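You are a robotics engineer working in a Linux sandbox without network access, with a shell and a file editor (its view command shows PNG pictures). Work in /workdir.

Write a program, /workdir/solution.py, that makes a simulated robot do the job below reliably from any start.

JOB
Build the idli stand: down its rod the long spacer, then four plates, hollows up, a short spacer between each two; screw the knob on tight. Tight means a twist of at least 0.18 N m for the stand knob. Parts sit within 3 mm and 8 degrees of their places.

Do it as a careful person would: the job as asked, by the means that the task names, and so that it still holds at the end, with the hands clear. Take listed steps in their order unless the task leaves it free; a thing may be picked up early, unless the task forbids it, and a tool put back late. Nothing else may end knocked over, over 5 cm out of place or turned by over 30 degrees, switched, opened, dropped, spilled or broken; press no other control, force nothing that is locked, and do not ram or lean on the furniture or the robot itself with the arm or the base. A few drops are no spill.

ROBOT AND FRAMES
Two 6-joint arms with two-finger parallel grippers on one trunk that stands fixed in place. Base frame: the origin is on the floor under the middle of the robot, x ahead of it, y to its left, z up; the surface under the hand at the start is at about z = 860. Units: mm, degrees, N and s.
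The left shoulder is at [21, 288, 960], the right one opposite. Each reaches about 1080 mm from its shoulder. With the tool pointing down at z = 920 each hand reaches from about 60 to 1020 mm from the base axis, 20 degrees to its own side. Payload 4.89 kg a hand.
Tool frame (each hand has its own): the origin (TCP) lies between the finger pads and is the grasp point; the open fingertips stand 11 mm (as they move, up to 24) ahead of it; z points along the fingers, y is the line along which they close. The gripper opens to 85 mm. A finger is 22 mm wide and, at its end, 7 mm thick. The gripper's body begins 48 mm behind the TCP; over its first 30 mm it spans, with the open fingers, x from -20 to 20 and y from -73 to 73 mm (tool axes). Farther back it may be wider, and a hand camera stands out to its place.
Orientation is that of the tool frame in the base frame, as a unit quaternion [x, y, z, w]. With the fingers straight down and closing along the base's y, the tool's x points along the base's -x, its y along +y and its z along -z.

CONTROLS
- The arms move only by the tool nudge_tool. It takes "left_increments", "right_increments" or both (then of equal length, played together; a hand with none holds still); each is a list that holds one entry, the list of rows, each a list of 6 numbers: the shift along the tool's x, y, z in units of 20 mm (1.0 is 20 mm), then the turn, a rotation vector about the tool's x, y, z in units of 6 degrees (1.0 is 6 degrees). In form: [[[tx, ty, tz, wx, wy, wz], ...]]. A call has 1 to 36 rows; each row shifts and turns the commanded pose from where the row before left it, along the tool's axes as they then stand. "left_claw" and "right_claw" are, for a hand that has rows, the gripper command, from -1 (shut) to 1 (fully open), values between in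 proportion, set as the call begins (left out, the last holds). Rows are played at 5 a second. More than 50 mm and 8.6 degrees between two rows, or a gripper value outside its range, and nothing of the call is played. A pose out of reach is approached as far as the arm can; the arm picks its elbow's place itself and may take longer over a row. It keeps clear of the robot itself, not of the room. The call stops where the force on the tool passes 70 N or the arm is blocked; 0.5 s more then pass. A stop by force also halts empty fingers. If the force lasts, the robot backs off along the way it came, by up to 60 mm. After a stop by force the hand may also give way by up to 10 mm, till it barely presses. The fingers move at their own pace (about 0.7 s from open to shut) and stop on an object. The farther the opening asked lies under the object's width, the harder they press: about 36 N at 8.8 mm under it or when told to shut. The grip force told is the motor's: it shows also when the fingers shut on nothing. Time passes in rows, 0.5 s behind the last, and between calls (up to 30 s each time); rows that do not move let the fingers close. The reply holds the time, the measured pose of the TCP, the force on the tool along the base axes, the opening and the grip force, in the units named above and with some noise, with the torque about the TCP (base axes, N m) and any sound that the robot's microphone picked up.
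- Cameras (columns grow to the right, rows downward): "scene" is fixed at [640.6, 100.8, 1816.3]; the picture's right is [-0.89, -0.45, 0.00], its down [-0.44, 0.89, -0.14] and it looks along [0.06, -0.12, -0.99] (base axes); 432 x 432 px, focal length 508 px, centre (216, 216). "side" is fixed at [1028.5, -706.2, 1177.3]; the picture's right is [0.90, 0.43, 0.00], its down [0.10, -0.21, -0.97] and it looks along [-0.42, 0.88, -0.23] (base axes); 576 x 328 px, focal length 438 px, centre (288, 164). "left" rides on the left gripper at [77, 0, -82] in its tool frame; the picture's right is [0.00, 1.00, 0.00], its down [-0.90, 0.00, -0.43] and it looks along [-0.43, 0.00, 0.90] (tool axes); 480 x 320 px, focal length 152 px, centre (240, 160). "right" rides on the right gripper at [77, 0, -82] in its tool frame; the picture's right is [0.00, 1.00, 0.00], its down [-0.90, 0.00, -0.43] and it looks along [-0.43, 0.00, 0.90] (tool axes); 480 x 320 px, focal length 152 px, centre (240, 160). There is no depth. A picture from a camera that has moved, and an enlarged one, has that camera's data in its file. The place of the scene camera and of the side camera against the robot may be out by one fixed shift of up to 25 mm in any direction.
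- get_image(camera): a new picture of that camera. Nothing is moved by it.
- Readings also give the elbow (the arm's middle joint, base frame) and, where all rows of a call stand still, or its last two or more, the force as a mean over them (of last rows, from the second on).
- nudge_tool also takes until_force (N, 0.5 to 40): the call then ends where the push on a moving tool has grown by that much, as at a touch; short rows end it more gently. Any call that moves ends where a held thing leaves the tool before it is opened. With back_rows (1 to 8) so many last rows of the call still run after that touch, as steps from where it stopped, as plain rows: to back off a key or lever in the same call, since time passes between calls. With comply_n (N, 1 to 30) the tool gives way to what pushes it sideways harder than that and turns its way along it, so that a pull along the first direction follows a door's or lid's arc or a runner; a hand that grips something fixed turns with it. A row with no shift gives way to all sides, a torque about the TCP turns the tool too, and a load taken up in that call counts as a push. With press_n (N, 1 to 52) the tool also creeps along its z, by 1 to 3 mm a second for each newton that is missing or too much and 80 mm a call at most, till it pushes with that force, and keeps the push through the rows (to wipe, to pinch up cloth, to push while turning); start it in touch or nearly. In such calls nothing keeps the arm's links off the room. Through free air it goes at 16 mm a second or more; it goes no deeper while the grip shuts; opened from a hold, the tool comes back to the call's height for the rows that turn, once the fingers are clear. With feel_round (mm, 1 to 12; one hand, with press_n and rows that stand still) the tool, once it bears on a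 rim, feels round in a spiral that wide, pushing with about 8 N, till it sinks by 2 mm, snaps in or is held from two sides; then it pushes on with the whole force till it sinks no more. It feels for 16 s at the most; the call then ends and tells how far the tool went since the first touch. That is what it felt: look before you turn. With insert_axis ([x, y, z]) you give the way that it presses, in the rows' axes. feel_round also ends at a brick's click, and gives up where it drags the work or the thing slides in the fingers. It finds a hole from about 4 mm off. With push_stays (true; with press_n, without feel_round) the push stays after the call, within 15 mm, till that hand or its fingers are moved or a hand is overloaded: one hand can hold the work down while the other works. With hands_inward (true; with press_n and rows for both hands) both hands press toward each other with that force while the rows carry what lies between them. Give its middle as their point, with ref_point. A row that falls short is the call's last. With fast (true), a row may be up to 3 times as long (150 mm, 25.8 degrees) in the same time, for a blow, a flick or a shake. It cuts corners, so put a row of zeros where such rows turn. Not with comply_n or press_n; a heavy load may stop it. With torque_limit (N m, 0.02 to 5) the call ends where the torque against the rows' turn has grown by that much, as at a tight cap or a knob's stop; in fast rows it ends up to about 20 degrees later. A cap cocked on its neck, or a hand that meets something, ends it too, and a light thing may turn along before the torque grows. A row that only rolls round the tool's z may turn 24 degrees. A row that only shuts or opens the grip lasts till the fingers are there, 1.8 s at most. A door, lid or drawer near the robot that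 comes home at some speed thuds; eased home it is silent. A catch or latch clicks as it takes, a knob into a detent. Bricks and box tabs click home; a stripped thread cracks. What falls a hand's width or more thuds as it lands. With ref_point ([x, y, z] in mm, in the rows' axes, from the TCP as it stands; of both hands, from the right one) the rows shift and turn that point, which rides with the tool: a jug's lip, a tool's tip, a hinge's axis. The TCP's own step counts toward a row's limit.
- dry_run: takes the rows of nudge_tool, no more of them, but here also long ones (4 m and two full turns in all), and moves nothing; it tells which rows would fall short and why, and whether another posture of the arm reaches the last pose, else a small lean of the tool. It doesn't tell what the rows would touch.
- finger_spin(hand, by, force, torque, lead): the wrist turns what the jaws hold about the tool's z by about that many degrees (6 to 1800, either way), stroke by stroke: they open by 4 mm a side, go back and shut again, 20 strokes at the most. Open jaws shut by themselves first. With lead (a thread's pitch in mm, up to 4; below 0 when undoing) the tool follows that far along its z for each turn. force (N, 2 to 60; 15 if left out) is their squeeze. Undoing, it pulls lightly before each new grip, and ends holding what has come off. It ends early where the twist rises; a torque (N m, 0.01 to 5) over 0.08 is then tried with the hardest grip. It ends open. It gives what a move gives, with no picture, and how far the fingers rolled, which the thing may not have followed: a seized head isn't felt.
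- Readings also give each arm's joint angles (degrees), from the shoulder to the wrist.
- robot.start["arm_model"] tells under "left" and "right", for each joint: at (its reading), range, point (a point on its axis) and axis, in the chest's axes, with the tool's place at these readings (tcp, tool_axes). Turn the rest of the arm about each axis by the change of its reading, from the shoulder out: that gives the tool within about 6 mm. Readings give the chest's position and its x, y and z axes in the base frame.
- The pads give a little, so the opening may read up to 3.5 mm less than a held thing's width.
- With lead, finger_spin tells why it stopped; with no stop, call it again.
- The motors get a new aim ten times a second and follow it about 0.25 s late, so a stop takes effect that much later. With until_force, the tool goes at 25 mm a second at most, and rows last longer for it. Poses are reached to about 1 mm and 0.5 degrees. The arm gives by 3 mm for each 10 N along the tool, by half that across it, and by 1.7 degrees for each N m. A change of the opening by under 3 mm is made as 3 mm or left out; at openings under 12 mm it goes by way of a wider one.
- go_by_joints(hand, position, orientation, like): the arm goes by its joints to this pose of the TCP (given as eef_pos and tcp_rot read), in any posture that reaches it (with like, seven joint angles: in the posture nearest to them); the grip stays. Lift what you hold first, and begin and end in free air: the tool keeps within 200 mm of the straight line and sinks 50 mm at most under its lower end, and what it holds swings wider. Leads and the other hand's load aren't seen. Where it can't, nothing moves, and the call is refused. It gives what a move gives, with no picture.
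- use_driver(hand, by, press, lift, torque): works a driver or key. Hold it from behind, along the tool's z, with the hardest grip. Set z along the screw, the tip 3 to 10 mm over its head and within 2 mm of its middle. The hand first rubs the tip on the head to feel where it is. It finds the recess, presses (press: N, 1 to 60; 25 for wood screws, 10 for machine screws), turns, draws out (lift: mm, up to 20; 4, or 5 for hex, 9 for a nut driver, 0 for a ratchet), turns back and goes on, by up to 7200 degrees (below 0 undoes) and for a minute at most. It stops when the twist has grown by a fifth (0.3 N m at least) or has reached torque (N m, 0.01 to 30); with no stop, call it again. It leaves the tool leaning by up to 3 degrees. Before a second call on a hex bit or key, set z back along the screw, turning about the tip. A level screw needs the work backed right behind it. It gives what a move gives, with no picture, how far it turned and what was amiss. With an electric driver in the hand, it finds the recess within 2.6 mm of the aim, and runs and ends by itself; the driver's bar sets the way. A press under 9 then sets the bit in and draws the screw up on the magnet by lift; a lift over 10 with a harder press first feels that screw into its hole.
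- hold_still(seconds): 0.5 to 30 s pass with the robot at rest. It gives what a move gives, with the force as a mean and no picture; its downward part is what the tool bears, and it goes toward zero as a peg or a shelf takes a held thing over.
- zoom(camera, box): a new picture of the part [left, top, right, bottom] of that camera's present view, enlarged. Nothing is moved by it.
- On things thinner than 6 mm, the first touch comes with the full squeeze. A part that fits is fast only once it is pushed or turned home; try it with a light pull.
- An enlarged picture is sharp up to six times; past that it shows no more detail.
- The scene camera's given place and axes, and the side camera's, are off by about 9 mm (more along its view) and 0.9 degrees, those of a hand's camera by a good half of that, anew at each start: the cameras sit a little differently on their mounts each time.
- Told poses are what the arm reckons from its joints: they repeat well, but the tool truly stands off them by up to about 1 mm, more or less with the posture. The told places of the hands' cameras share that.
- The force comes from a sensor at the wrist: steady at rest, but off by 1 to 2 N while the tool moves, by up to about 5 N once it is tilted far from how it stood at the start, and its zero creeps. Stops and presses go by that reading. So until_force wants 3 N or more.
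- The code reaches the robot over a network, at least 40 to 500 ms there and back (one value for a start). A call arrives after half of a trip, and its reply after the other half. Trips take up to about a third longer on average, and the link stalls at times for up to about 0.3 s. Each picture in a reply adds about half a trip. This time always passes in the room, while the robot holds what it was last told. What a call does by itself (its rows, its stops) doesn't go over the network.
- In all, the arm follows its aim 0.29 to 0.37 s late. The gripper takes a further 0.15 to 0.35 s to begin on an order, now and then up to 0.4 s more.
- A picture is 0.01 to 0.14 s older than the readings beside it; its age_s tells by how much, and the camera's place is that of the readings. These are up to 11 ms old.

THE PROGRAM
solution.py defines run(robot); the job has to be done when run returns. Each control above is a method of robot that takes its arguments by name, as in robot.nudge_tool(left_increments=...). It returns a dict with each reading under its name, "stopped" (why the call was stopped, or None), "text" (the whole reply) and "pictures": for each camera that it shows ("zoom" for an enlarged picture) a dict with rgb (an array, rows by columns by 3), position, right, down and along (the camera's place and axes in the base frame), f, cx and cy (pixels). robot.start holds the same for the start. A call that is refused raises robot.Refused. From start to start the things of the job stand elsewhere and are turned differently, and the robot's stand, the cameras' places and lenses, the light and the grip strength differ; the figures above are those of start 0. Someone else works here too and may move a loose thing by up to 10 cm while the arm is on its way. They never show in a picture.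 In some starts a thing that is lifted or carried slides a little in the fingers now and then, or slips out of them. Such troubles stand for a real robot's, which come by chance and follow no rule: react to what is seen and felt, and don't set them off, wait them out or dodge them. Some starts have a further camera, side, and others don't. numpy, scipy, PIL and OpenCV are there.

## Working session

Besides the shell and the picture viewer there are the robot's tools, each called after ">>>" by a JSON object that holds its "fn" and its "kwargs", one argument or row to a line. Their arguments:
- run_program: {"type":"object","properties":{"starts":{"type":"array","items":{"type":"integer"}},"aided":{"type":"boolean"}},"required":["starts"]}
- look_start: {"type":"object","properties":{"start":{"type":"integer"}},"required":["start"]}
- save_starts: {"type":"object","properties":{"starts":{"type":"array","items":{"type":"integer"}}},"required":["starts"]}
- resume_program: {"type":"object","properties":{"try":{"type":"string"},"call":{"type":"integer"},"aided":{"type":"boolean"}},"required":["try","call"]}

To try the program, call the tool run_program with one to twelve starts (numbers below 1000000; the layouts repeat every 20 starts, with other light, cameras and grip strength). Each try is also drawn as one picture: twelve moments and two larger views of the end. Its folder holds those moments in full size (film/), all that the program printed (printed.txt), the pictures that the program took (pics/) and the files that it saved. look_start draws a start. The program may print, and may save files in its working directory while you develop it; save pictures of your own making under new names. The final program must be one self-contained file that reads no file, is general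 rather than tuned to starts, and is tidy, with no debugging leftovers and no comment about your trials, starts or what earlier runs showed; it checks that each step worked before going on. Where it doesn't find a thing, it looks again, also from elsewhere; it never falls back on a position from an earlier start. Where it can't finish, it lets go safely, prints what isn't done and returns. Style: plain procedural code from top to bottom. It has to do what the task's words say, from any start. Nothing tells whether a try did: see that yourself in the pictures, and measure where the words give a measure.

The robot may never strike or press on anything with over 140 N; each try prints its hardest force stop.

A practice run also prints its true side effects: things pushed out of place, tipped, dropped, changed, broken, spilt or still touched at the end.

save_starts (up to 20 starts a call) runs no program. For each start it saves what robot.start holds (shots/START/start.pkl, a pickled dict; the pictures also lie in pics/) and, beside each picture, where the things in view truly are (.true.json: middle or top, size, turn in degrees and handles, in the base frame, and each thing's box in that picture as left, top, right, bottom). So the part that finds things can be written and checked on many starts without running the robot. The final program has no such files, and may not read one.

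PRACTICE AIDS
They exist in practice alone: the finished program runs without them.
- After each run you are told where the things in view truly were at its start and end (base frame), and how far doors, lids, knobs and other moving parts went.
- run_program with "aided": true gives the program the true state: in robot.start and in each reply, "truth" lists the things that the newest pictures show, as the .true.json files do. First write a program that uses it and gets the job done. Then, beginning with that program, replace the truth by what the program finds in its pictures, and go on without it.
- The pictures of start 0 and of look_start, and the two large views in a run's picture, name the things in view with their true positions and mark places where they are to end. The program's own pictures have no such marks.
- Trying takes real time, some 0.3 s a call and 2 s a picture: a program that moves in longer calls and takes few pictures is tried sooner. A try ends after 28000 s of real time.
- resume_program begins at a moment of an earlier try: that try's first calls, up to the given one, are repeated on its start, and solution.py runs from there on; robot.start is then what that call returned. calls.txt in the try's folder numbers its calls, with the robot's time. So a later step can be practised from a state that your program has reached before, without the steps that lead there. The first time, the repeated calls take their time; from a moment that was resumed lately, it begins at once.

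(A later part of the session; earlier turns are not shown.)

```bash
cd /workdir && sed -n 150,330p runs/014_start5/log.txt | cut -c1-190
```

```text
 238   470   > in_hand right short spacer [-7.2 -0.1 20.5]
 239   470     - fit_near short spacer = short spacer@[ 595.2  123.8 1064.7] lean0.0 fit1.57 (err[ 1.2 -0.2 -1.3] T1)  
 239   470   < in_hand = [-13.3   0.3  27. ]  
 242   475   - feel [596.1 192.8 945.8  60.   45. ] = 100.48 at[ 596.   192.9 1046.3] F[-2.1 -0.7  0.9] Tz-0.17 op14.8 
 244   478   - feel [595.9 192.5 945.8  60.   45. ] = 89.08 at[ 596.2  192.6 1034.9] F[-2.1 -0.2 -1. ] Tz-0.16 op14.8 
 246   484   - feel [595.6 192.2 945.8  60.   45. ] = 3.48 at[595.6 192.5 949.3] F[-1.3  0.1  0.3] Tz-0.14 op14.8 
 246   484   - lower_on_rod 950.82 = -1.52 at[595.6 192.5 949.3] F[-1.3  0.1  0.3] Tz-0.14 op14.8 
 248   489   - feel [577.9 161.6 984.7  60.   45. ] = 0.16 at[577.4 162.  984.2] F[-1.1  0.5 -1.2] Tz-0.16 op28.7 
 248   489   > is_seated  short spacer
 256   503     - fit_near short spacer = short spacer@[599.9 200.6 928.6] lean0.0 fit1.05 (err[-0.1 -0.4 -0.4] T0)  
 256   503   < is_seated = True  
 256   503 < thread = True  
 256   503 - plan_threading plate@[599.9 374.9 880.3] lean0.0 fit1.78 (err[-0.1 -0.1  0.3] T0) = (left,[595.2 383.  906.3 -60.   45. ],[596.4 209.  966.3 -60.   45. ])  
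 256   503 > thread  plate@[599.9 374.9 880.3] lean0.0 fit1.78 (err[-0.1 -0.1  0.3] T0) left [595.2 383.  906.3 -60.   45. ] [596.4 209.  966.3 -60.   45. ]
 256   503   > pick_up  left plate@[599.9 374.9 880.3] lean0.0 fit1.78 (err[-0.1 -0.1  0.3] T0) [595.2 383.  906.3 -60.   45. ]
 259   515     - feel [595.2 383.  941.3 -60.   45. ] = 0.11 at[595.2 382.5 941.5] F[0.  1.2 0.1] Tz-0.03 op42.9 
 260   515     - fit_near hub = hub@[599.9 375.3 880.3] lean0.0 fit1.34 (err[-0.1  0.3  0.3] T0)  
 263   521     - feel [595.2 383.4 906.3 -60.   45. ] = 0.10 at[594.8 383.2 906.2] F[0.  1.4 0.2] Tz-0.05 op30.7 
 265   526   < pick_up = [595.1 383.4 906.3 -60.   45. ]  
 269   530   - fit_near rod = rod@[ 599.3  201.4 1021.9] lean0.0 fit1.05 (err[-0.7  0.4  0.7] T0)  
 269   530   > in_hand left plate [-11.7  -0.1  25. ]
 270   530     - fit_near hub = hub@[ 505.5  295.7 1058.7] lean0.0 fit1.52 (err[-0.5  0.7 -0.3] T1)  
 271   530   < in_hand = [-13.9   0.2  27.1]  
 274   540   - feel [594.8 209.6 960.3 -60.   45. ] = 5.87 at[595.3 209.2 966.2] F[-0.4  1.1  0. ] Tz-0.03 op16.8 
 274   540   - lower_on_rod 965.33 = 0.87 at[595.3 209.2 966.2] F[-0.4  1.1  0. ] Tz-0.03 op16.8 
 276   546   - feel [ 577.2  240.2 1001.6  -60.    45. ] = 0.21 at[ 577.8  239.3 1001.5] F[ 0.1  1.1 -0.6] Tz-0.05 op30.7 
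 276   546   > is_seated  plate
 283   554     - fit_near hub = hub@[600.5 200.7 939.9] lean0.0 fit0.86 (err[ 0.5 -0.3 -0.1] T0)  
 283   554   < is_seated = True  
 283   554 < thread = True  
 283   554 - plan_threading short spacer@[564.5  49.6 875.3] lean0.0 fit1.34 (err[-0.5 -0.4  0.3] T0) = (right,[558.4  42.4 894.8  50.   45. ],[594.6 193.2 978.8  60.   45. ])  
 283   554 > thread  short spacer@[564.5  49.6 875.3] lean0.0 fit1.34 (err[-0.5 -0.4  0.3] T0) right [558.4  42.4 894.8  50.   45. ] [594.6 193.2 978.8  60.   45. ]
 283   554   > pick_up  right short spacer@[564.5  49.6 875.3] lean0.0 fit1.34 (err[-0.5 -0.4  0.3] T0) [558.4  42.4 894.8  50.   45. ]
 288   572     - feel [558.4  42.4 929.8  50.   45. ] = 0.35 at[558.3  42.  931.5] F[-1.   0.4 -0.5] Tz-0.12 op40.9 
 289   572     - fit_near short spacer = short spacer@[565.6  49.6 875.3] lean0.0 fit1.40 (err[ 0.6 -0.4  0.3] T0)  
 292   578     - feel [559.6  42.4 894.8  50.   45. ] = 0.22 at[559.3  41.6 895.5] F[-1.2  0.8 -0.2] Tz-0.14 op28.7 
 294   584   < pick_up = [559.5  42.2 894.9  50.   45. ]  
 298   589   - fit_near rod = rod@[ 601.1  200.8 1020. ] lean0.0 fit0.85 (err[ 1.1 -0.2 -1.2] T0)  
 298   589   > in_hand right short spacer [-7.1 -0.1 20.6]
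 299   589     - fit_near short spacer = short spacer@[ 596.3  124.7 1059.9] lean0.0 fit1.52 (err[ 1.3 -0.3 -4.1] T0)  
 299   589   < in_hand = None  
 299   589   > set_down  right short spacer [559.5  42.2 894.9  50.   45. ]
 302   601     - feel [559.5  42.2 886.9  50.   45. ] = 8.47 at[560.2  42.3 895.4] F[-1.   0.8 -0.9] Tz-0.14 op15.9 
 305   607   < set_down = None  
 305   607   > track_down  short spacer [565.6  49.6 875.3]
 305   607     > inspect  [565.6  49.6 875.3] short spacer
 312   618       - fit_loose long spacer = long spacer@[565.6  49.6 874.1] lean1.8 fit0.75 (err[ -34.4 -151.4  -18.9] T0)  
 312   618       - fit_loose short spacer = short spacer@[565.8  49.6 875.3] lean2.4 fit1.40 (err[-0.2 -0.4  0.3] T0)  
 312   618       - fit_loose knob = knob@[562.1  45.7 873.8] lean154.7 fit0.40 (err[-63.9 102.7  -8.2] T0)  
 312   618       - enlist short spacer@[565.8  49.6 875.3] lean0.0 fit1.40 (err[-0.2 -0.4  0.3] T0) = True  
 312   618     < inspect = True  
 312   618   < track_down = None  
 312   618 < thread = False  
 312   618 - plan_threading short spacer@[565.8  49.6 875.3] lean0.0 fit1.40 (err[-0.2 -0.4  0.3] T0) = (right,[559.7  42.4 894.8  50.   45. ],[594.6 193.2 978.8  60.   45. ])  
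 312   618 > thread  short spacer@[565.8  49.6 875.3] lean0.0 fit1.40 (err[-0.2 -0.4  0.3] T0) right [559.7  42.4 894.8  50.   45. ] [594.6 193.2 978.8  60.   45. ]
 312   618   > pick_up  right short spacer@[565.8  49.6 875.3] lean0.0 fit1.40 (err[-0.2 -0.4  0.3] T0) [559.7  42.4 894.8  50.   45. ]
 316   636     - feel [559.7  42.4 929.8  50.   45. ] = 0.20 at[559.3  42.3 930.7] F[-0.9  0.9 -0.7] Tz-0.13 op40.9 
 317   636     - fit_near short spacer = short spacer@[566.6  49.6 875.3] lean0.0 fit1.45 (err[ 0.6 -0.4  0.3] T0)  
 320   642     - feel [560.6  42.4 894.8  50.   45. ] = 0.14 at[560.6  41.7 895. ] F[-1.5  0.5 -0.4] Tz-0.15 op28.7 
 322   648   < pick_up = [560.6  42.2 894.8  50.   45. ]  
 326   653   - fit_near rod = rod@[ 601.1  200.8 1020.2] lean0.0 fit0.95 (err[ 1.1 -0.2 -1. ] T0)  
 326   653   > in_hand right short spacer [-7.1 -0.1 20.5]
 327   653     - fit_near short spacer = short spacer@[ 596.   124.5 1061.6] lean0.0 fit1.54 (err[ 1.   0.5 -4.4] T0)  
 327   653   < in_hand = None  
 327   653   > set_down  right short spacer [560.6  42.2 894.8  50.   45. ]
 330   665     - feel [560.6  42.2 886.8  50.   45. ] = 7.87 at[560.8  41.9 894.7] F[-1.   0.6 -0.7] Tz-0.14 op15.9 
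 333   671   < set_down = None  
 333   671   > track_down  short spacer [566.6  49.6 875.3]
 333   671     > inspect  [566.6  49.6 875.3] short spacer
 340   682       - fit_loose long spacer = long spacer@[566.8  49.3 884.6] lean0.7 fit0.62 (err[ -33.2 -151.7   -8.4] T0)  
 340   682       - fit_loose short spacer = short spacer@[567.2  49.4 874.6] lean4.3 fit1.26 (err[ 0.2 -0.6 -0.4] T0)  
 340   682       - fit_loose knob = knob@[562.7  45.6 874.1] lean153.5 fit0.39 (err[-63.3 102.6  -7.9] T0)  
 340   682       - enlist short spacer@[567.2  49.4 875.3] lean0.0 fit1.26 (err[ 0.2 -0.6  0.3] T0) = True  
 340   682     < inspect = True  
 340   682   < track_down = None  
 340   682 < thread = False  
 340   682 - plan_threading short spacer@[567.2  49.4 875.3] lean0.0 fit1.26 (err[ 0.2 -0.6  0.3] T0) = (right,[561.2  42.2 894.8  50.   45. ],[594.6 193.2 978.8  60.   45. ])  
 340   682 > thread  short spacer@[567.2  49.4 875.3] lean0.0 fit1.26 (err[ 0.2 -0.6  0.3] T0) right [561.2  42.2 894.8  50.   45. ] [594.6 193.2 978.8  60.   45. ]
 340   682   > pick_up  right short spacer@[567.2  49.4 875.3] lean0.0 fit1.26 (err[ 0.2 -0.6  0.3] T0) [561.2  42.2 894.8  50.   45. ]
 344   700     - feel [561.2  42.2 929.8  50.   45. ] = 0.29 at[560.6  41.7 931. ] F[-0.7  0.2 -0.1] Tz-0.08 op40.9 
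 345   700     - fit_near short spacer = short spacer@[567.4  49.3 875.3] lean0.0 fit1.46 (err[ 0.4 -0.7  0.3] T0)  
 348   706     - feel [561.3  42.1 894.8  50.   45. ] = 0.07 at[561.3  41.9 895.1] F[-1.2  0.3 -0.6] Tz-0.12 op28.7 
 350   712   < pick_up = [561.3  42.  894.9  50.   45. ]  
 354   716   - fit_near rod = rod@[ 600.9  200.7 1020. ] lean0.0 fit0.86 (err[ 0.9 -0.3 -1.2] T0)  
 354   716   > in_hand right short spacer [-7.1 -0.  20.5]
 355   716     - fit_near short spacer = short spacer@[ 595.6  123.4 1060.7] lean0.0 fit1.42 (err[ 1.6  0.4 -5.3] T0)  
 355   716   < in_hand = None  
 355   716   > set_down  right short spacer [561.3  42.  894.9  50.   45. ]
 358   729     - feel [561.3  42.  886.9  50.   45. ] = 8.45 at[561.7  41.4 895.3] F[-1.1  0.8 -0.2] Tz-0.16 op15.9 
 361   734   < set_down = None  
 361   734   > track_down  short spacer [567.4  49.3 875.3]
 361   734     > inspect  [567.4  49.3 875.3] short spacer
 368   746       - fit_loose long spacer = long spacer@[567.5  48.5 880.6] lean0.7 fit0.68 (err[ -32.5 -152.5  -12.4] T0)  
 368   746       - fit_loose short spacer = short spacer@[567.4  48.4 874.6] lean2.2 fit1.31 (err[ 0.4 -0.6 -0.4] T0)  
 368   746       - fit_loose knob = knob@[565.9  46.2 877.2] lean164.0 fit0.33 (err[-60.1 103.2  -4.8] T0)  
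 368   746       - enlist short spacer@[567.4  48.4 875.3] lean0.0 fit1.31 (err[ 0.4 -0.6  0.3] T0) = True  
 368   746     < inspect = True  
 368   746   < track_down = None  
 368   746 < thread = False  
 368   746 - plan_threading short spacer@[567.4  48.4 875.3] lean0.0 fit1.31 (err[ 0.4 -0.6  0.3] T0) = (right,[561.3  41.2 894.8  50.   45. ],[594.6 193.2 978.8  60.   45. ])  
 368   746 > thread  short spacer@[567.4  48.4 875.3] lean0.0 fit1.31 (err[ 0.4 -0.6  0.3] T0) right [561.3  41.2 894.8  50.   45. ] [594.6 193.2 978.8  60.   45. ]
 368   746   > pick_up  right short spacer@[567.4  48.4 875.3] lean0.0 fit1.31 (err[ 0.4 -0.6  0.3] T0) [561.3  41.2 894.8  50.   45. ]
 372   763     - feel [561.3  41.2 929.8  50.   45. ] = 0.36 at[562.   40.3 931.2] F[-0.7  0.5 -0.5] Tz-0.09 op40.9 
 373   763     - fit_near short spacer = short spacer@[568.1  48.7 875.3] lean0.0 fit1.38 (err[ 1.1 -0.3  0.3] T0)  
 376   769     - feel [562.   41.5 894.8  50.   45. ] = 0.24 at[561.6  42.6 894.5] F[-1.1  0.4 -0.6] Tz-0.12 op28.7 
 378   775   < pick_up = [561.9  41.7 894.7  50.   45. ]  
 382   780   - fit_near rod = rod@[ 600.9  200.7 1020. ] lean0.0 fit0.68 (err[ 0.9 -0.3 -1.2] T0)  
 382   780   > in_hand right short spacer [-7.1  0.2 20.3]
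 383   780     - fit_near short spacer = short spacer@[ 594.4  122.8 1062.6] lean0.0 fit1.57 (err[ 1.4 -0.2 -3.4] T0)  
 383   780   < in_hand = [-14.8   0.3  28. ]  
 386   788   - feel [595.8 192.7 977.6  60.   45. ] = 0.29 at[595.8 192.8 979.1] F[-1.4  0.8 -0.3] Tz-0.17 op15.9 
 386   788   - lower_on_rod 982.64 = -4.71 at[595.8 192.8 979.1] F[-1.4  0.8 -0.3] Tz-0.17 op15.9 
 388   794   - feel [ 578.2  162.1 1013.3   60.    45. ] = 0.22 at[ 577.6  162.6 1014.1] F[-1.2  1.  -0.6] Tz-0.18 op28.7 
 388   794   > is_seated  short spacer
 397   808     - fit_near short spacer = short spacer@[599.6 200.7 958.6] lean0.0 fit0.89 (err[-0.4 -0.3 -0.4] T0)  
 397   808   < is_seated = True  
 397   808 < thread = True  
 397   808 - plan_threading plate@[768.1  10.7 880.3] lean0.0 fit1.66 (err[ 0.1 -0.3  0.3] T0) = (left,[768.1  20.1 906.3 -90.   45. ],[596.2 208.8 996.3 -60.   45. ])  
 397   808 > thread  plate@[768.1  10.7 880.3] lean0.0 fit1.66 (err[ 0.1 -0.3  0.3] T0) left [768.1  20.1 906.3 -90.   45. ] [596.2 208.8 996.3 -60.   45. ]
 397   808   > pick_up  left plate@[768.1  10.7 880.3] lean0.0 fit1.66 (err[ 0.1 -0.3  0.3] T0) [768.1  20.1 906.3 -90.   45. ]
 400   820     - feel [768.1  20.1 941.3 -90.   45. ] = 0.18 at[768.7  20.4 941.9] F[-0.5  0.5  0.8] Tz0.07 op42.9 
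 401   820     - fit_near hub = hub@[767.8  11.7 880.3] lean0.0 fit1.25 (err[-0.2  0.7  0.3] T0)  
 404   826     - feel [767.8  21.1 906.3 -90.   45. ] = 0.27 at[768.1  21.2 907.6] F[-0.8  0.1  0.5] Tz0.09 op30.7 
 406   832   < pick_up = [767.8  21.1 906.6 -90.   45. ]  
 410   840   - fit_near rod = rod@[ 599.8  201.  1021.3] lean0.0 fit1.05 (err[-0.2 -0.   0.1] T0)  
 410   840   > in_hand left plate [-11.9   0.1  25.2]
 411   840     - fit_near hub = hub@[ 505.  295. 1058.] lean0.0 fit1.54 (err[-0.  0.  1.] T0)  
 412   840   < in_hand = [-14.1   0.3  27.7]  
 415   849   - feel [595.2 209.5 990.9 -60.   45. ] = 6.64 at[595.2 209.6 997.5] F[-0.4  1.1  0.6] Tz-0.04 op18.0 
 415   849   - lower_on_rod 995.86 = 1.64 at[595.2 209.6 997.5] F[-0.4  1.1  0.6] Tz-0.04 op18.0 
 417   854   - feel [ 577.5  240.2 1032.9  -60.    45. ] = 0.08 at[ 577.8  240.  1032.6] F[ 0.1  1.4 -0.4] Tz-0.08 op30.7 
 417   854   > is_seated  plate
 424   862     - fit_near hub = hub@[600.2 200.6 969.2] lean0.0 fit0.88 (err[ 0.2 -0.4 -0.8] T0)  
 424   862   < is_seated = True  
 424   862 < thread = True  
 424   862 - plan_threading short spacer@[582.6   0.9 875.3] lean0.0 fit1.29 (err[ 0.6 -0.1  0.3] T0) = (left,[577.9   9.1 894.8 -60.   45. ],[ 595.1  209.1 1008.8  -60.    45. ])  
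 424   862 > thread  short spacer@[582.6   0.9 875.3] lean0.0 fit1.29 (err[ 0.6 -0.1  0.3] T0) left [577.9   9.1 894.8 -60.   45. ] [ 595.1  209.1 1008.8  -60.    45. ]
 424   862   > pick_up  left short spacer@[582.6   0.9 875.3] lean0.0 fit1.29 (err[ 0.6 -0.1  0.3] T0) [577.9   9.1 894.8 -60.   45. ]
 427   876     - feel [577.9   9.1 929.8 -60.   45. ] = 2.36 at[578.3   8.8 932.1] F[-0.1  0.8  0.4] Tz-0.01 op40.9 
 428   876     - fit_near short spacer = short spacer@[581.9   1.4 875.3] lean0.0 fit1.48 (err[-0.1  0.4  0.3] T0)  
 431   882     - feel [577.2   9.5 894.8 -60.   45. ] = 0.12 at[576.6   9.6 894.9] F[-0.4  1.   0. ] Tz-0.01 op28.7 
 433   887   < pick_up = [577.1   9.5 894.8 -60.   45. ]  
 437   894   - fit_near rod = rod@[ 599.9  200.5 1020.1] lean0.0 fit0.95 (err[-0.1 -0.5 -1.1] T0)  
 437   894   > in_hand left short spacer [-7.1 -0.1 20.5]
 438   894     - fit_near short spacer = short spacer@[ 533.9  243.4 1066.9] lean0.0 fit1.71 (err[-0.1  0.4  0.9] T0)  
 438   894   < in_hand = [-11.7   0.1  25.5]  
 441   900   - feel [ 595.   208.9 1003.6  -60.    45. ] = 41.68 at[ 595.2  208.8 1045.3] F[-0.1  1.  -0.4] Tz-0.04 op15.7 
 443   904   - feel [ 595.   208.7 1003.6  -60.    45. ] = 4.79 at[ 594.7  209.3 1008.4] F[-0.1  1.2  1.9] Tz-0.02 op15.7 
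 443   904   - lower_on_rod 1008.62 = -0.22 at[ 594.7  209.3 1008.4] F[-0.1  1.2  1.9] Tz-0.02 op15.7 
 445   909   - feel [ 577.3  239.4 1043.8  -60.    45. ] = 0.10 at[ 577.2  239.8 1043.5] F[-0.5  1.  -0.6] Tz0.00 op29.6 
 445   909   > is_seated  short spacer
 452   917     - fit_near short spacer = short spacer@[599.9 200.1 988.2] lean0.0 fit1.06 (err[-0.1  0.1 -0.8] T0)  
 452   917   < is_seated = True  
 452   917 < thread = True  
 452   917 - plan_threading plate@[760.1 409.6 880.3] lean0.0 fit1.74 (err[ 0.1 -0.4  0.3] T0) = (left,[751.9 414.3 906.3 -30.   45. ],[ 595.2  208.7 1026.3  -60.    45. ])  
 452   917 > thread  plate@[760.1 409.6 880.3] lean0.0 fit1.74 (err[ 0.1 -0.4  0.3] T0) left [751.9 414.3 906.3 -30.   45. ] [ 595.2  208.7 1026.3  -60.    45. ]
 452   917   > pick_up  left plate@[760.1 409.6 880.3] lean0.0 fit1.74 (err[ 0.1 -0.4  0.3] T0) [751.9 414.3 906.3 -30.   45. ]
 455   930     - feel [751.9 414.3 941.3 -30.   45. ] = 0.20 at[751.2 414.7 941.8] F[0.4 1.9 0.3] Tz-0.18 op43.5 
 456   930     - fit_near hub = hub@[759.7 410.3 880.3] lean0.0 fit1.32 (err[-0.3  0.3  0.3] T0)  
 459   936     - feel [751.5 415.  906.3 -30.   45. ] = 0.20 at[750.9 414.7 907. ] F[ 0.3  2.  -0.1] Tz-0.18 op31.6 
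 461   942   < pick_up = [751.4 414.9 906.4 -30.   45. ]  
 465   948   - fit_near rod = rod@[ 599.7  200.8 1020.9] lean0.0 fit1.03 (err[-0.3 -0.2 -0.3] T0)  
 465   948   > in_hand left plate [-11.7  -0.1  25.2]
 466   948     - fit_near hub = hub@[ 504.6  295.2 1058.6] lean0.0 fit1.48 (err[-0.4  0.2  0.6] T0)  
 467   948   < in_hand = [-13.2  -0.3  28.1]  
 470   955   - feel [ 594.   209.6 1020.6  -60.    45. ] = 6.02 at[ 594.5  209.4 1026.6] F[0.1 1.4 1.2] Tz-0.03 op16.8 
 470   955   - lower_on_rod 1025.58 = 1.02 at[ 594.5  209.4 1026.6] F[0.1 1.4 1.2] Tz-0.03 op16.8 
 472   960   - feel [ 576.4  240.2 1062.   -60.    45. ] = 0.24 at[ 577.3  239.8 1061.2] F[ 0.3  0.9 -0.2] Tz-0.08 op30.7 
 472   960   > is_seated  plate
 479   969     - fit_near hub = hub@[599.8 200.8 999.5] lean0.0 fit0.96 (err[-0.2 -0.2  0.5] T0)  
 479   969   < is_seated = True  
 479   969 < thread = True  
 479   969 - plan_screwing knob@[626.8 -56.6 882.3] lean0.0 fit1.18 (err[0.8 0.4 0.3] T0) = (left,[626.8 -56.6 903.  -60.    0. ])  
 479   969 > screw_on  knob@[626.8 -56.6 882.3] lean0.0 fit1.18 (err[0.8 0.4 0.3] T0) left [626.8 -56.6 903.  -60.    0. ]
 479   969   > pick_up  left knob@[626.8 -56.6 882.3] lean0.0 fit1.18 (err[0.8 0.4 0.3] T0) [626.8 -56.6 903.  -60.    0. ]
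 482   981     - feel [626.8 -56.6 938.  -60.    0. ] = 0.22 at[626.  -57.4 938.3] F[-0.1 -0.3  0.8] Tz-0.01 op53.6 
 483   981     - fit_near knob = knob@[626.1 -57.2 882.3] lean0.0 fit1.00 (err[ 0.1 -0.2  0.3] T0)  
 486   987     - feel [626.1 -57.2 903.  -60.    0. ] = 0.20 at[625.6 -57.9 902.5] F[ 0.7 -0.2  0.9] Tz-0.01 op41.5 
 488   993   < pick_up = [626.  -57.3 902.9 -60.    0. ]  
 493  1005   - fit_near rod = rod@[ 601.7  199.5 1017.2] lean0.0 fit0.80 (err[ 1.7 -1.5 -4. ] T0)  
 493  1005   > in_hand left knob [ 0.   0.  20.7]
```

```bash
cd /workdir && sed -n 331,420p runs/014_start5/log.txt | cut -c1-190; echo ======; grep -n "screw_on" runs/014_start6/log.txt | head -3;  awk '/> screw_on/{f=1} f' runs/014_start6/log.txt | cut -c1-160 | head -70; ls runs/014_start5 runs/014_start5/pics | head -30
```

```text
 494  1005     - fit_near knob = knob@[ 599.   201.4 1094.5] lean2.3 fit1.11 (err[0.  0.4 0.5] T0)  
 494  1005   < in_hand = [-1.1  0.3 34.7]  
 496  1008   - feel [ 601.6  199.4 1041.9  -30.     0. ] = 10.72 at[ 601.4  199.9 1052.6] F[-0.5  0.7  1.4] Tz-0.01 op28.7 
 498  1011   - feel [ 601.2  199.9 1041.9  -30.     0. ] = 10.62 at[ 601.   199.9 1052.5] F[-0.8  0.   1.2] Tz-0.02 op28.7 
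 500  1013   - feel [ 600.7  199.9 1041.9  -30.     0. ] = 10.82 at[ 600.7  199.8 1052.7] F[0.  0.1 0.6] Tz-0.01 op28.7 
 502  1015   - feel [ 600.4  200.1 1041.9  -30.     0. ] = 10.82 at[ 600.7  199.7 1052.7] F[-0.4 -0.1  0.9] Tz-0.01 op28.7 
 504  1018   - feel [ 599.9  200.1 1041.9  -30.     0. ] = 10.62 at[ 600.3  200.  1052.5] F[-0.1 -0.3  1.1] Tz-0.01 op28.7 
 506  1020   - feel [ 599.5  199.8 1041.9  -30.     0. ] = 10.62 at[ 599.9  199.9 1052.5] F[ 0.4 -0.3  1. ] Tz-0.03 op28.7 
 508  1022   - feel [ 599.5  199.6 1041.9  -30.     0. ] = 10.72 at[ 599.8  199.6 1052.6] F[0.9 0.4 0.8] Tz-0.02 op28.7 
 510  1024   - feel [ 599.9  199.9 1041.9  -30.     0. ] = 10.62 at[ 599.9  199.7 1052.5] F[-0.2 -0.4  1.9] Tz-0.01 op28.7 
 512  1027   - feel [ 599.5  199.6 1041.9  -30.     0. ] = 10.72 at[ 600.   200.1 1052.6] F[ 1.4 -0.3  0.9] Tz-0.03 op28.7 
 514  1029   - feel [ 600.   199.7 1041.9  -30.     0. ] = 10.72 at[ 599.9  200.1 1052.6] F[ 0.  -0.5  1.4] Tz-0.01 op28.7 
 515  1030   - lower_on_rod 1046.88 = 5.72 at[ 599.2  199.6 1053.4] F[ 1.9 -0.3  0.2] Tz-0.02 op28.7 
 516  1035   - twist 315.00 = None at[ 599.7  199.5 1051.9] F[2.2 1.6 9. ] Tz0.01 op28.7 
 521  1047   - regrip [ 601.7  199.5 1048.9  -30.     0. ] = -0.01 at[ 602.2  199.5 1049.3] F[-0.9 -1.6  1.3] Tz-0.01 op28.4 
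 522  1052   - twist 315.00 = None at[ 603.6  200.2 1048.3] F[ 3.4 -0.9  9. ] Tz0.01 op28.4 
 527  1063   - regrip [ 601.7  199.5 1048.3  -30.     0. ] = -0.02 at[ 602.3  200.1 1048.2] F[0.  0.1 1.3] Tz-0.01 op28.7 
 528  1068   - twist 315.00 = None at[ 602.1  199.7 1046.9] F[-0.8  0.5 11.9] Tz0.01 op28.7 
 533  1080   - regrip [ 601.7  199.5 1047.   -30.     0. ] = -0.02 at[ 601.9  200.  1046.8] F[0.  0.2 0.7] Tz-0.02 op28.4 
 534  1085   - twist 315.00 = None at[ 602.   199.2 1046.1] F[-1.4  1.1  9.6] Tz0.01 op28.4 
 539  1096   - regrip [ 601.7  199.5 1047.   -30.     0. ] = -0.01 at[ 602.   199.9 1047.5] F[-0.2 -0.3  1.2] Tz-0.02 op28.7 
 540  1101   - twist 315.00 = None at[ 601.7  199.5 1046.5] F[-2.1  0.8 10.5] Tz0.00 op28.7 
 545  1113   - regrip [ 601.7  199.5 1047.   -30.     0. ] = -0.01 at[ 602.4  199.6 1047.8] F[ 0.3 -0.1  0.8] Tz-0.01 op28.4 
 546  1118   - twist 315.00 = None at[ 602.3  199.7 1046.8] F[-0.8  0.2  9.3] Tz0.02 op28.4 
 551  1130   - regrip [ 601.7  199.5 1047.   -30.     0. ] = -0.02 at[ 602.   199.8 1047.1] F[0.5 0.4 0.8] Tz-0.02 op28.7 
 552  1134   - twist 315.00 = stopped in row 21 (left hand): the torque grew by the amount at[ 602.2  199.3 1045.5] F[ 0.5 -0.8  0.7] Tz-0.10 op28.7 
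 557  1146   - regrip [ 601.7  199.5 1047.   -30.     0. ] = -0.01 at[ 602.6  199.4 1047. ] F[0.2 0.3 0.6] Tz-0.01 op28.7 
 558  1147   - twist 4 = None at[ 602.5  199.4 1047. ] F[-1.6  0.5 17.9] Tz0.14 op28.7 
 559  1148   - twist 4 = None at[ 602.5  199.4 1047. ] F[-2.2  0.2 18.6] Tz0.17 op28.7 
 560  1149   - twist 4 = None at[ 602.7  199.5 1047. ] F[-1.6  0.1 16.3] Tz0.17 op28.7 
 561  1150   - twist 4 = None at[ 602.8  199.2 1047. ] F[ 0.1  1.6 17.7] Tz0.21 op28.7 
 562  1151   - twist 4 = None at[ 602.8  199.2 1047. ] F[ 0.6  0.8 18.1] Tz0.21 op28.7 
 563  1152   - twist 4 = None at[ 602.7  199.1 1046.9] F[-1.7 -1.5 18.2] Tz0.20 op28.7 
 564  1153   - twist 4 = None at[ 602.7  199.4 1046.9] F[-0.8 -0.9 17.3] Tz0.24 op28.7 
 565  1154   - twist 4 = None at[ 603.1  198.8 1046.9] F[ 1.3 -1.5 17.1] Tz0.17 op28.7 
 566  1156   - twist 4 = None at[ 602.8  198.8 1046.9] F[-1.3 -1.8 17.9] Tz0.24 op28.7 
 567  1157   - twist 4 = None at[ 602.7  199.3 1046.9] F[-0.8 -0.9 16.9] Tz0.25 op28.7 
 568  1158   - twist 4 = None at[ 602.8  198.8 1046.9] F[ 0.5 -0.9 17.3] Tz0.21 op28.7 
 569  1159   - twist 4 = None at[ 602.6  199.2 1046.9] F[-1.2 -1.1 17.3] Tz0.25 op28.7 
 570  1160   - twist 4 = None at[ 602.6  198.9 1047. ] F[ 1.5 -1.8 17.2] Tz0.23 op28.7 
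 571  1161   - twist 4 = None at[ 603.2  199.5 1047. ] F[ 0.1  1.3 16.7] Tz0.20 op28.7 
 572  1162   - twist 4 = None at[ 603.2  199.3 1047. ] F[ 1.5 -0.9 19.6] Tz0.27 op28.7 
 573  1163   - twist 4 = None at[ 602.9  199.4 1046.9] F[ 1.1 -0.9 16.7] Tz0.31 op28.7 
 576  1168   > is_seated  knob
 582  1176     - fit_near knob = knob@[ 603.2  199.  1024.9] lean0.0 fit0.88 (err[ 0.2  0.  -1.1] T0)  
 582  1176   < is_seated = True  
 582  1176 < screw_on = True  
======
435: 608  1563 > screw_on  knob@[735.7 -57.3 881.9] lean0.0 fit1.31 (err[-0.3  0.7 -0.1] T0) left [735.7 -57.3 902.6 -60.    0. ]
469: 681  1766 < screw_on = True  
 608  1563 > screw_on  knob@[735.7 -57.3 881.9] lean0.0 fit1.31 (err[-0.3  0.7 -0.1] T0) left [735.7 -57.3 902.6 -60.    0. ]
 608  1563   > pick_up  left knob@[735.7 -57.3 881.9] lean0.0 fit1.31 (err[-0.3  0.7 -0.1] T0) [735.7 -57.3 902.6 -60.    0. ]
 611  1576     - feel [735.7 -57.3 937.6 -60.    0. ] = 0.11 at[736. -57. 938.] F[ 0.2  0.4 -0.4] Tz0.00 op54.1 
 612  1576     - fit_near knob = knob@[736.  -58.6 881.9] lean0.0 fit1.06 (err[ 0.  -0.6 -0.1] T0)  
 615  1584     - feel [736.  -58.6 902.6 -60.    0. ] = 0.04 at[736.  -58.5 902.4] F[-0.4  0.5  1.4] Tz0.00 op41.5 
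 617  1590   < pick_up = [736.  -58.6 902.6 -60.    0. ]  
 622  1604   - fit_near rod = rod@[ 700.3  100.3 1020.4] lean0.0 fit0.75 (err[ 0.3  0.3 -0.8] T0)  
 622  1604   > in_hand left knob [ 0.   0.  20.7]
 623  1604     - fit_near knob = knob@[ 699.7  100.6 1092.6] lean3.1 fit1.09 (err[-0.3  0.6 -1.4] T0)  
 623  1604   < in_hand = [-1.7  0.2 36. ]  
 625  1609   - feel [ 700.3  100.3 1045.1  -40.     0. ] = 7.21 at[ 700.5  100.1 1052.3] F[ 0.3 -0.7  0.9] Tz-0.01 op28.9 
 625  1609   - lower_on_rod 1050.09 = 2.21 at[ 700.5  100.1 1052.3] F[ 0.3 -0.7  0.9] Tz-0.01 op28.9 
 626  1615   - twist 315.00 = None at[ 701.1  100.2 1051.5] F[1.7 1.5 9.7] Tz0.01 op28.9 
 631  1628   - regrip [ 700.3  100.3 1051.5  -40.     0. ] = -0.01 at[ 699.9  100.2 1052.3] F[0.9 1.2 0.5] Tz-0.01 op28.9 
 632  1634   - twist 315.00 = None at[ 700.1   99.9 1051.4] F[-1.8 -0.2  9.4] Tz0.01 op28.9 
 637  1647   - regrip [ 700.3  100.3 1051.4  -40.     0. ] = -0.01 at[ 700.2  100.3 1051.4] F[-0.7 -0.8 -0.3] Tz0.01 op28.9 
 638  1652   - twist 315.00 = None at[ 700.1  100.  1050.7] F[-1.5  0.3  9.7] Tz0.01 op28.9 
 643  1666   - regrip [ 700.3  100.3 1050.7  -40.     0. ] = -0.01 at[ 700.3  100.4 1051.1] F[-0.1  0.  -0.1] Tz0.00 op28.9 
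 644  1671   - twist 315.00 = None at[ 700.    99.8 1050.5] F[-1.6  1.1  9.4] Tz0.01 op28.9 
 649  1685   - regrip [ 700.3  100.3 1050.5  -40.     0. ] = 0.01 at[ 700.1  100.2 1050.9] F[0.2 0.9 0.2] Tz0.01 op28.6 
 650  1690   - twist 315.00 = None at[ 700.2   99.9 1049.8] F[-1.1  0.4 10.2] Tz0.03 op28.6 
 655  1704   - regrip [ 700.3  100.3 1049.8  -40.     0. ] = -0.01 at[ 700.3  100.2 1050.3] F[0.7 1.  0.3] Tz-0.03 op28.6 
 656  1710   - twist 315.00 = None at[ 700.3  100.  1049.3] F[-0.7  0.9  9.4] Tz0.04 op28.6 
 661  1724   - regrip [ 700.3  100.3 1049.3  -40.     0. ] = -0.01 at[ 700.3  100.1 1049.7] F[-0.8 -0.3  0.2] Tz0.00 op28.6 
 662  1730   - twist 315.00 = stopped in row 20 (left hand): the torque grew by the amount at[ 700.4  100.1 1048.8] F[0.7 0.3 0.4] Tz-0.10 op28.6 
 667  1743   - regrip [ 700.3  100.3 1048.8  -40.     0. ] = 0.00 at[ 700.5  100.2 1048.1] F[0.6 0.9 0.2] Tz-0.01 op28.6 
 668  1745   - twist 4 = None at[ 700.5  100.2 1048. ] F[-1.8  0.5 19.5] Tz0.17 op28.6 
 669  1746   - twist 4 = None at[ 700.4  100.2 1048. ] F[-2.3  1.  19.3] Tz0.21 op28.6 
 670  1748   - twist 4 = None at[ 700.5  100.1 1048. ] F[-1.7  1.4 18.9] Tz0.20 op28.6 
 671  1749   - twist 4 = None at[ 700.5  100.1 1047.9] F[-1.9  1.8 18.4] Tz0.26 op28.6 
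 672  1751   - twist 4 = None at[ 700.6  100.1 1047.9] F[-1.5  1.1 19.2] Tz0.29 op28.6 
 675  1757   > is_seated  knob
 681  1766     - fit_near knob = knob@[ 700.8   99.6 1024.4] lean0.0 fit0.88 (err[-0.2 -0.4 -1.6] T0)  
 681  1766   < is_seated = True  
 681  1766 < screw_on = True  
runs/014_start5:
calls.txt
film
film.png
log.txt
pics
printed.txt
solution.py

runs/014_start5/pics:
000_left.json
000_left.png
000_right.json
000_right.png
000_scene.json
000_scene.png
000_side.json
000_side.png
004_left.json
004_left.png
007_right.json
007_right.png
011_left.json
011_left.png
013_left.json
013_left.png
016_left.json
016_left.png
018_left.json
018_left.png
```

```bash
cd /workdir && grep -h "STOP\||  " runs/014_start*/log.txt | cut -c1-220 | head -30; grep -A2 "> in_hand" runs/014_start6/log.txt | grep -v "^--" | cut -c1-150; cat ld.py; cat mont.py
```

```text
 133   332   > in_hand right long spacer [-10.9  -0.1  24.2]
 134   332     - fit_near long spacer = long spacer@[ 695.    22.2 1059.6] lean0.0 fit1.66 (err[ 0.   0.2 -1.4] T0)  
 134   332   < in_hand = [-21.1  -0.3  33.3]  
 160   402   > in_hand left plate [-11.8   0.1  25.1]
 161   402     - fit_near hub = hub@[ 604.1  195.1 1055.9] lean0.0 fit1.48 (err[ 0.1  0.1 -2.1] T0)  
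 162   402   < in_hand = [-14.3  -0.   27.7]  
 188   472   > in_hand right short spacer [-7.2  0.2 20.4]
 189   472     - fit_near short spacer = short spacer@[ 694.7   22.5 1060.3] lean0.0 fit1.62 (err[-0.3  0.5 -5.7] T0)  
 189   472   < in_hand = None  
 216   554   > in_hand right short spacer [-7.3  0.  20.5]
 217   554     - fit_near short spacer = short spacer@[ 695.3   22.6 1059.4] lean0.0 fit1.57 (err[ 0.3  0.6 -5.6] T0)  
 217   554   < in_hand = None  
 244   636   > in_hand right short spacer [-7.2 -0.1 20.5]
 245   636     - fit_near short spacer = short spacer@[ 695.5   22.2 1060.7] lean0.0 fit1.78 (err[ 0.5  0.2 -4.3] T0)  
 245   636   < in_hand = None  
 272   717   > in_hand right short spacer [-7.3  0.1 20.4]
 273   717     - fit_near short spacer = short spacer@[ 695.2   22.1 1059.3] lean0.0 fit1.56 (err[ 0.2  0.1 -5.7] T0)  
 273   717   < in_hand = None  
 300   799   > in_hand right short spacer [-7.2 -0.1 20.5]
 301   799     - fit_near short spacer = short spacer@[ 695.2   23.  1060.6] lean0.0 fit1.73 (err[ 0.2  0.  -4.4] T0)  
 301   799   < in_hand = None  
 328   880   > in_hand right short spacer [-7.2 -0.  20.3]
 329   880     - fit_near short spacer = short spacer@[ 695.3   21.1 1064. ] lean0.0 fit1.82 (err[ 0.3  0.1 -2. ] T0)  
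 329   880   < in_hand = [-13.4  -0.3  26.4]  
 355   946   > in_hand left plate [-11.6   0.1  24.9]
 356   946     - fit_near hub = hub@[ 605.1  194.3 1057.2] lean0.0 fit1.41 (err[ 0.1  0.3 -0.8] T1)  
 357   946   < in_hand = [-13.8   0.2  27.4]  
 383  1013   > in_hand right short spacer [-7.2  0.  20.4]
 384  1013     - fit_near short spacer = short spacer@[ 694.5   22.3 1060. ] lean0.0 fit1.61 (err[ 0.5  0.3 -6. ] T0)  
 384  1013   < in_hand = None  
 409  1078   > in_hand right short spacer [-7.2  0.  20.5]
 410  1078     - fit_near short spacer = short spacer@[ 695.5   22.6 1061.5] lean0.0 fit1.66 (err[ 0.5  0.6 -4.5] T0)  
 410  1078   < in_hand = None  
 435  1142   > in_hand right short spacer [-7.2  0.1 20.6]
 436  1142     - fit_near short spacer = short spacer@[ 694.9   22.6 1062.2] lean0.0 fit1.71 (err[-0.1  0.6 -3.8] T0)  
 436  1142   < in_hand = None  
 461  1208   > in_hand right short spacer [-7.2  0.  20.4]
 462  1208     - fit_near short spacer = short spacer@[ 694.8   23.  1061.3] lean0.0 fit1.71 (err[-0.2 -0.  -3.7] T0)  
 462  1208   < in_hand = None  
 487  1275   > in_hand right short spacer [-7.3 -0.  20.5]
 488  1275     - fit_near short spacer = short spacer@[ 695.    23.3 1060.4] lean0.0 fit1.69 (err[-0.   0.3 -5.6] T0)  
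 488  1275   < in_hand = None  
 513  1340   > in_hand right short spacer [-7.3 -0.  20.5]
 514  1340     - fit_near short spacer = short spacer@[ 695.4   22.3 1062.6] lean0.0 fit1.77 (err[ 0.4  0.3 -3.4] T0)  
 514  1340   < in_hand = [-14.7  -0.3  28.1]  
 541  1411   > in_hand left plate [-11.8   0.2  25.1]
 542  1411     - fit_near hub = hub@[ 604.9  194.7 1055.6] lean0.0 fit1.42 (err[-0.1 -0.3 -1.4] T1)  
 543  1411   < in_hand = [-13.3   0.1  27.7]  
 568  1475   > in_hand left short spacer [-7.2 -0.1 20.5]
 569  1475     - fit_near short spacer = short spacer@[ 633.6  142.7 1062.4] lean0.0 fit1.68 (err[-0.4 -0.3 -2.6] T1)  
 569  1475   < in_hand = [-13.9   0.1  28.2]  
 594  1536   > in_hand left plate [-11.8  -0.   25.1]
 595  1536     - fit_near hub = hub@[ 604.1  195.  1053.7] lean0.0 fit1.71 (err[ 0.1 -0.  -4.3] T0)  
 596  1536   < in_hand = [-16.1   0.1  29.2]  
 622  1604   > in_hand left knob [ 0.   0.  20.7]
 623  1604     - fit_near knob = knob@[ 699.7  100.6 1092.6] lean3.1 fit1.09 (err[-0.3  0.6 -1.4] T0)  
 623  1604   < in_hand = [-1.7  0.2 36. ]  
import pickle,glob,time,sys,os
for _f in sorted(glob.glob('src/[a-z]_*.py')): exec(open(_f).read())
np.set_printoptions(precision=2,suppress=True,linewidth=200)
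KIND={'stand knob':'knob','long spacer':'long spacer','short spacer':'short spacer','idli plate':'plate','idli stand foot':'foot'}
def tilt_of(a): return np.degrees(np.arccos(np.clip(a[2],-1,1)))
def draw(pic,part,col=(255,0,0),k=1,im=None):
    im=cv2.resize(pic['rgb'],None,fx=k,fy=k,interpolation=cv2.INTER_CUBIC) if im is None else im
    eye=pic['position']-part.middle; eye/=np.linalg.norm(eye); s=np.cross(part.axis,eye+1e-6); s/=np.linalg.norm(s)
    A=np.array([np.cross(s,part.axis),s,part.axis])
    P=edges_seen(part.kind,3*round(np.degrees(np.arccos(part.axis@eye))/3))[0]@A+part.middle
    for u,v in project(pic,P)*k: cv2.circle(im,(int(u),int(v)),0 if k==1 else 1,col,-1)
    return im
import sys,cv2,numpy as np,os
out=sys.argv[1]; cols=int(sys.argv[2]); fs=sys.argv[3:]
W,H=int(os.environ.get('W',480)),int(os.environ.get('H',320))
ims=[]
for f in fs:
    im=cv2.imread(f); s=min(W/im.shape[1],H/im.shape[0])
    im=cv2.resize(im,None,fx=s,fy=s,interpolation=cv2.INTER_AREA if s<1 else cv2.INTER_CUBIC)
    c=np.zeros((H,W,3),np.uint8); c[:im.shape[0],:im.shape[1]]=im[:H,:W]
    cv2.putText(c,os.path.basename(f)[:-4],(3,14),0,0.45,(0,255,255),1); ims.append(c)
while len(ims)%cols: ims.append(np.zeros((H,W,3),np.uint8))
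cv2.imwrite(out,np.vstack([np.hstack(ims[i:i+cols]) for i in range(0,len(ims),cols)]))
```

```bash
cd /workdir && ls runs/014_start6/pics | grep -E "^(134|189|217|329|384|569|595|596|623|621|622|619|620)_.*png"; W=400 H=267 python3 mont.py v/m.png 3 $(ls runs/014_start6/pics/{134,189,329,569,595,623}_*.png runs/014_start5/pics/{299,438,494}_*.png); grep calibrate runs/014_start*/log.txt
```

```text
134_zoom.png
620_zoom.png
runs/014_start5/log.txt:  21    30   - calibrate left = None [-0.1, 1.56, 5.06, 0.11, 0.16, 0.41] 860.51 
runs/014_start5/log.txt:  36    49   - calibrate right = None [0.94, 1.42, -2.28, -0.31, -0.25, -0.24] 860.16 
runs/014_start6/log.txt:  21    38   - calibrate left = None [0.51, 0.75, 12.63, 0.21, 0.07, -0.45] 859.57 
runs/014_start6/log.txt:  36    63   - calibrate right = None [0.74, 0.13, -2.43, 0.02, -0.17, -0.11] 860.21 ls: cannot access 'runs/014_start6/pics/189_*.png': No such file or directory
ls: cannot access 'runs/014_start6/pics/329_*.png': No such file or directory
ls: cannot access 'runs/014_start6/pics/569_*.png': No such file or directory
ls: cannot access 'runs/014_start6/pics/595_*.png': No such file or directory
ls: cannot access 'runs/014_start6/pics/623_*.png': No such file or directory
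ls: cannot access 'runs/014_start5/pics/299_*.png': No such file or directory
ls: cannot access 'runs/014_start5/pics/438_*.png': No such file or directory
ls: cannot access 'runs/014_start5/pics/494_*.png': No such file or directory
```

View /workdir/v/m.png

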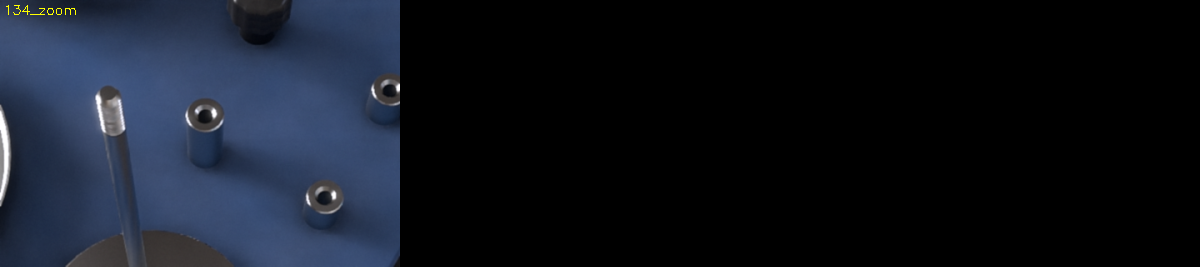

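```bash
cd /workdir && sed -n 1,8p runs/014_start6/calls.txt | cut -c1-150; grep -n zoom runs/014_start6/calls.txt | sed -n 30,50p | cut -c1-150; ls runs/014_start6/pics/*.png | wc -l; ls runs/014_start6/pics/*.png | xargs -n1 basename | tr '\n' ' '
```

```text
1 3.5 s nudge_tool
2 8.0 s nudge_tool
3 8.4 s get_image
4 11.2 s nudge_tool
5 13.9 s nudge_tool
6 14.3 s get_image
7 17.2 s nudge_tool
8 19.6 s nudge_tool
111:111 261.8 s zoom
114:114 273.4 s zoom
116:116 276.3 s zoom
118:118 284.9 s zoom
124:124 313.2 s zoom
131:131 329.8 s zoom
133:133 332.7 s zoom
134:134 333.4 s zoom
143:143 361.1 s zoom
145:145 364.6 s zoom
147:147 368.3 s zoom
151:151 381.5 s zoom
158:158 399.9 s zoom
160:160 402.7 s zoom
161:161 403.3 s zoom
162:162 404.0 s zoom
170:170 426.4 s zoom
172:172 430.2 s zoom
174:174 434.9 s zoom
179:179 453.9 s zoom
186:186 469.9 s zoom
190
000_left.png 000_right.png 000_scene.png 000_side.png 004_left.png 008_right.png 012_left.png 014_left.png 017_left.png 019_left.png 022_left.png 024_left.png 027_left.png 031_right.png 033_right.png 036_right.png 038_right.png 041_right.png 043_right.png 046_right.png 050_zoom.png 053_zoom.png 055_zoom.png 059_zoom.png 062_zoom.png 065_zoom.png 069_zoom.png 072_zoom.png 075_zoom.png 077_zoom.png 083_zoom.png 085_zoom.png 089_zoom.png 091_zoom.png 097_zoom.png 101_zoom.png 103_zoom.png 108_zoom.png 112_zoom.png 114_zoom.png 116_zoom.png 119_zoom.png 121_zoom.png 123_zoom.png 127_zoom.png 129_zoom.png 131_zoom.png 134_zoom.png 136_zoom.png 141_zoom.png 145_zoom.png 147_zoom.png 149_zoom.png 157_zoom.png 165_zoom.png 167_zoom.png 168_zoom.png 178_zoom.png 181_zoom.png 183_zoom.png 187_zoom.png 195_zoom.png 197_zoom.png 198_zoom.png 199_zoom.png 208_zoom.png 211_zoom.png 213_zoom.png 219_zoom.png 226_zoom.png 228_zoom.png 229_zoom.png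 239_zoom.png 241_zoom.png 244_zoom.png 249_zoom.png 257_zoom.png 259_zoom.png 260_zoom.png 270_zoom.png 272_zoom.png 274_zoom.png 280_zoom.png 287_zoom.png 290_zoom.png 291_zoom.png 300_zoom.png 302_zoom.png 305_zoom.png 310_zoom.png 318_zoom.png 320_zoom.png 321_zoom.png 330_zoom.png 332_zoom.png 335_zoom.png 340_zoom.png 347_zoom.png 350_zoom.png 351_zoom.png 360_zoom.png 362_zoom.png 364_zoom.png 370_zoom.png 377_zoom.png 379_zoom.png 380_zoom.png 390_zoom.png 392_zoom.png 394_zoom.png 398_zoom.png 406_zoom.png 408_zoom.png 409_zoom.png 410_zoom.png 418_zoom.png 420_zoom.png 422_zoom.png 428_zoom.png 435_zoom.png 437_zoom.png 438_zoom.png 446_zoom.png 448_zoom.png 450_zoom.png 455_zoom.png 462_zoom.png 464_zoom.png 465_zoom.png 473_zoom.png 476_zoom.png 478_zoom.png 482_zoom.png 489_zoom.png 491_zoom.png 492_zoom.png 501_zoom.png 503_zoom.png 505_zoom.png 509_zoom.png 516_zoom.png 518_zoom.png 519_zoom.png 528_zoom.png 530_zoom.png 532_zoom.png 536_zoom.png 543_zoom.png 545_zoom.png 546_zoom.png 555_zoom.png 557_zoom.png 559_zoom.png 563_zoom.png 570_zoom.png 572_zoom.png 573_zoom.png 584_zoom.png 586_zoom.png 588_zoom.png 592_zoom.png 599_zoom.png 601_zoom.png 602_zoom.png 603_zoom.png 611_zoom.png 614_zoom.png 616_zoom.png 620_zoom.png 627_zoom.png 629_zoom.png 630_zoom.png 638_zoom.png 640_zoom.png 642_zoom.png 647_zoom.png 654_zoom.png 656_zoom.png 657_zoom.png 658_zoom.png 666_zoom.png 668_zoom.png 670_zoom.png 674_zoom.png 683_zoom.png 685_zoom.png 686_zoom.png 741_zoom.png 743_zoom.png 745_zoom.png 
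```

```bash
cd /workdir && W=400 H=267 python3 mont.py v/m.png 3 $(ls runs/014_start6/pics/{168,229,260,630,198,199,686,685,683}_*.png)
```

```text
(no output)
```

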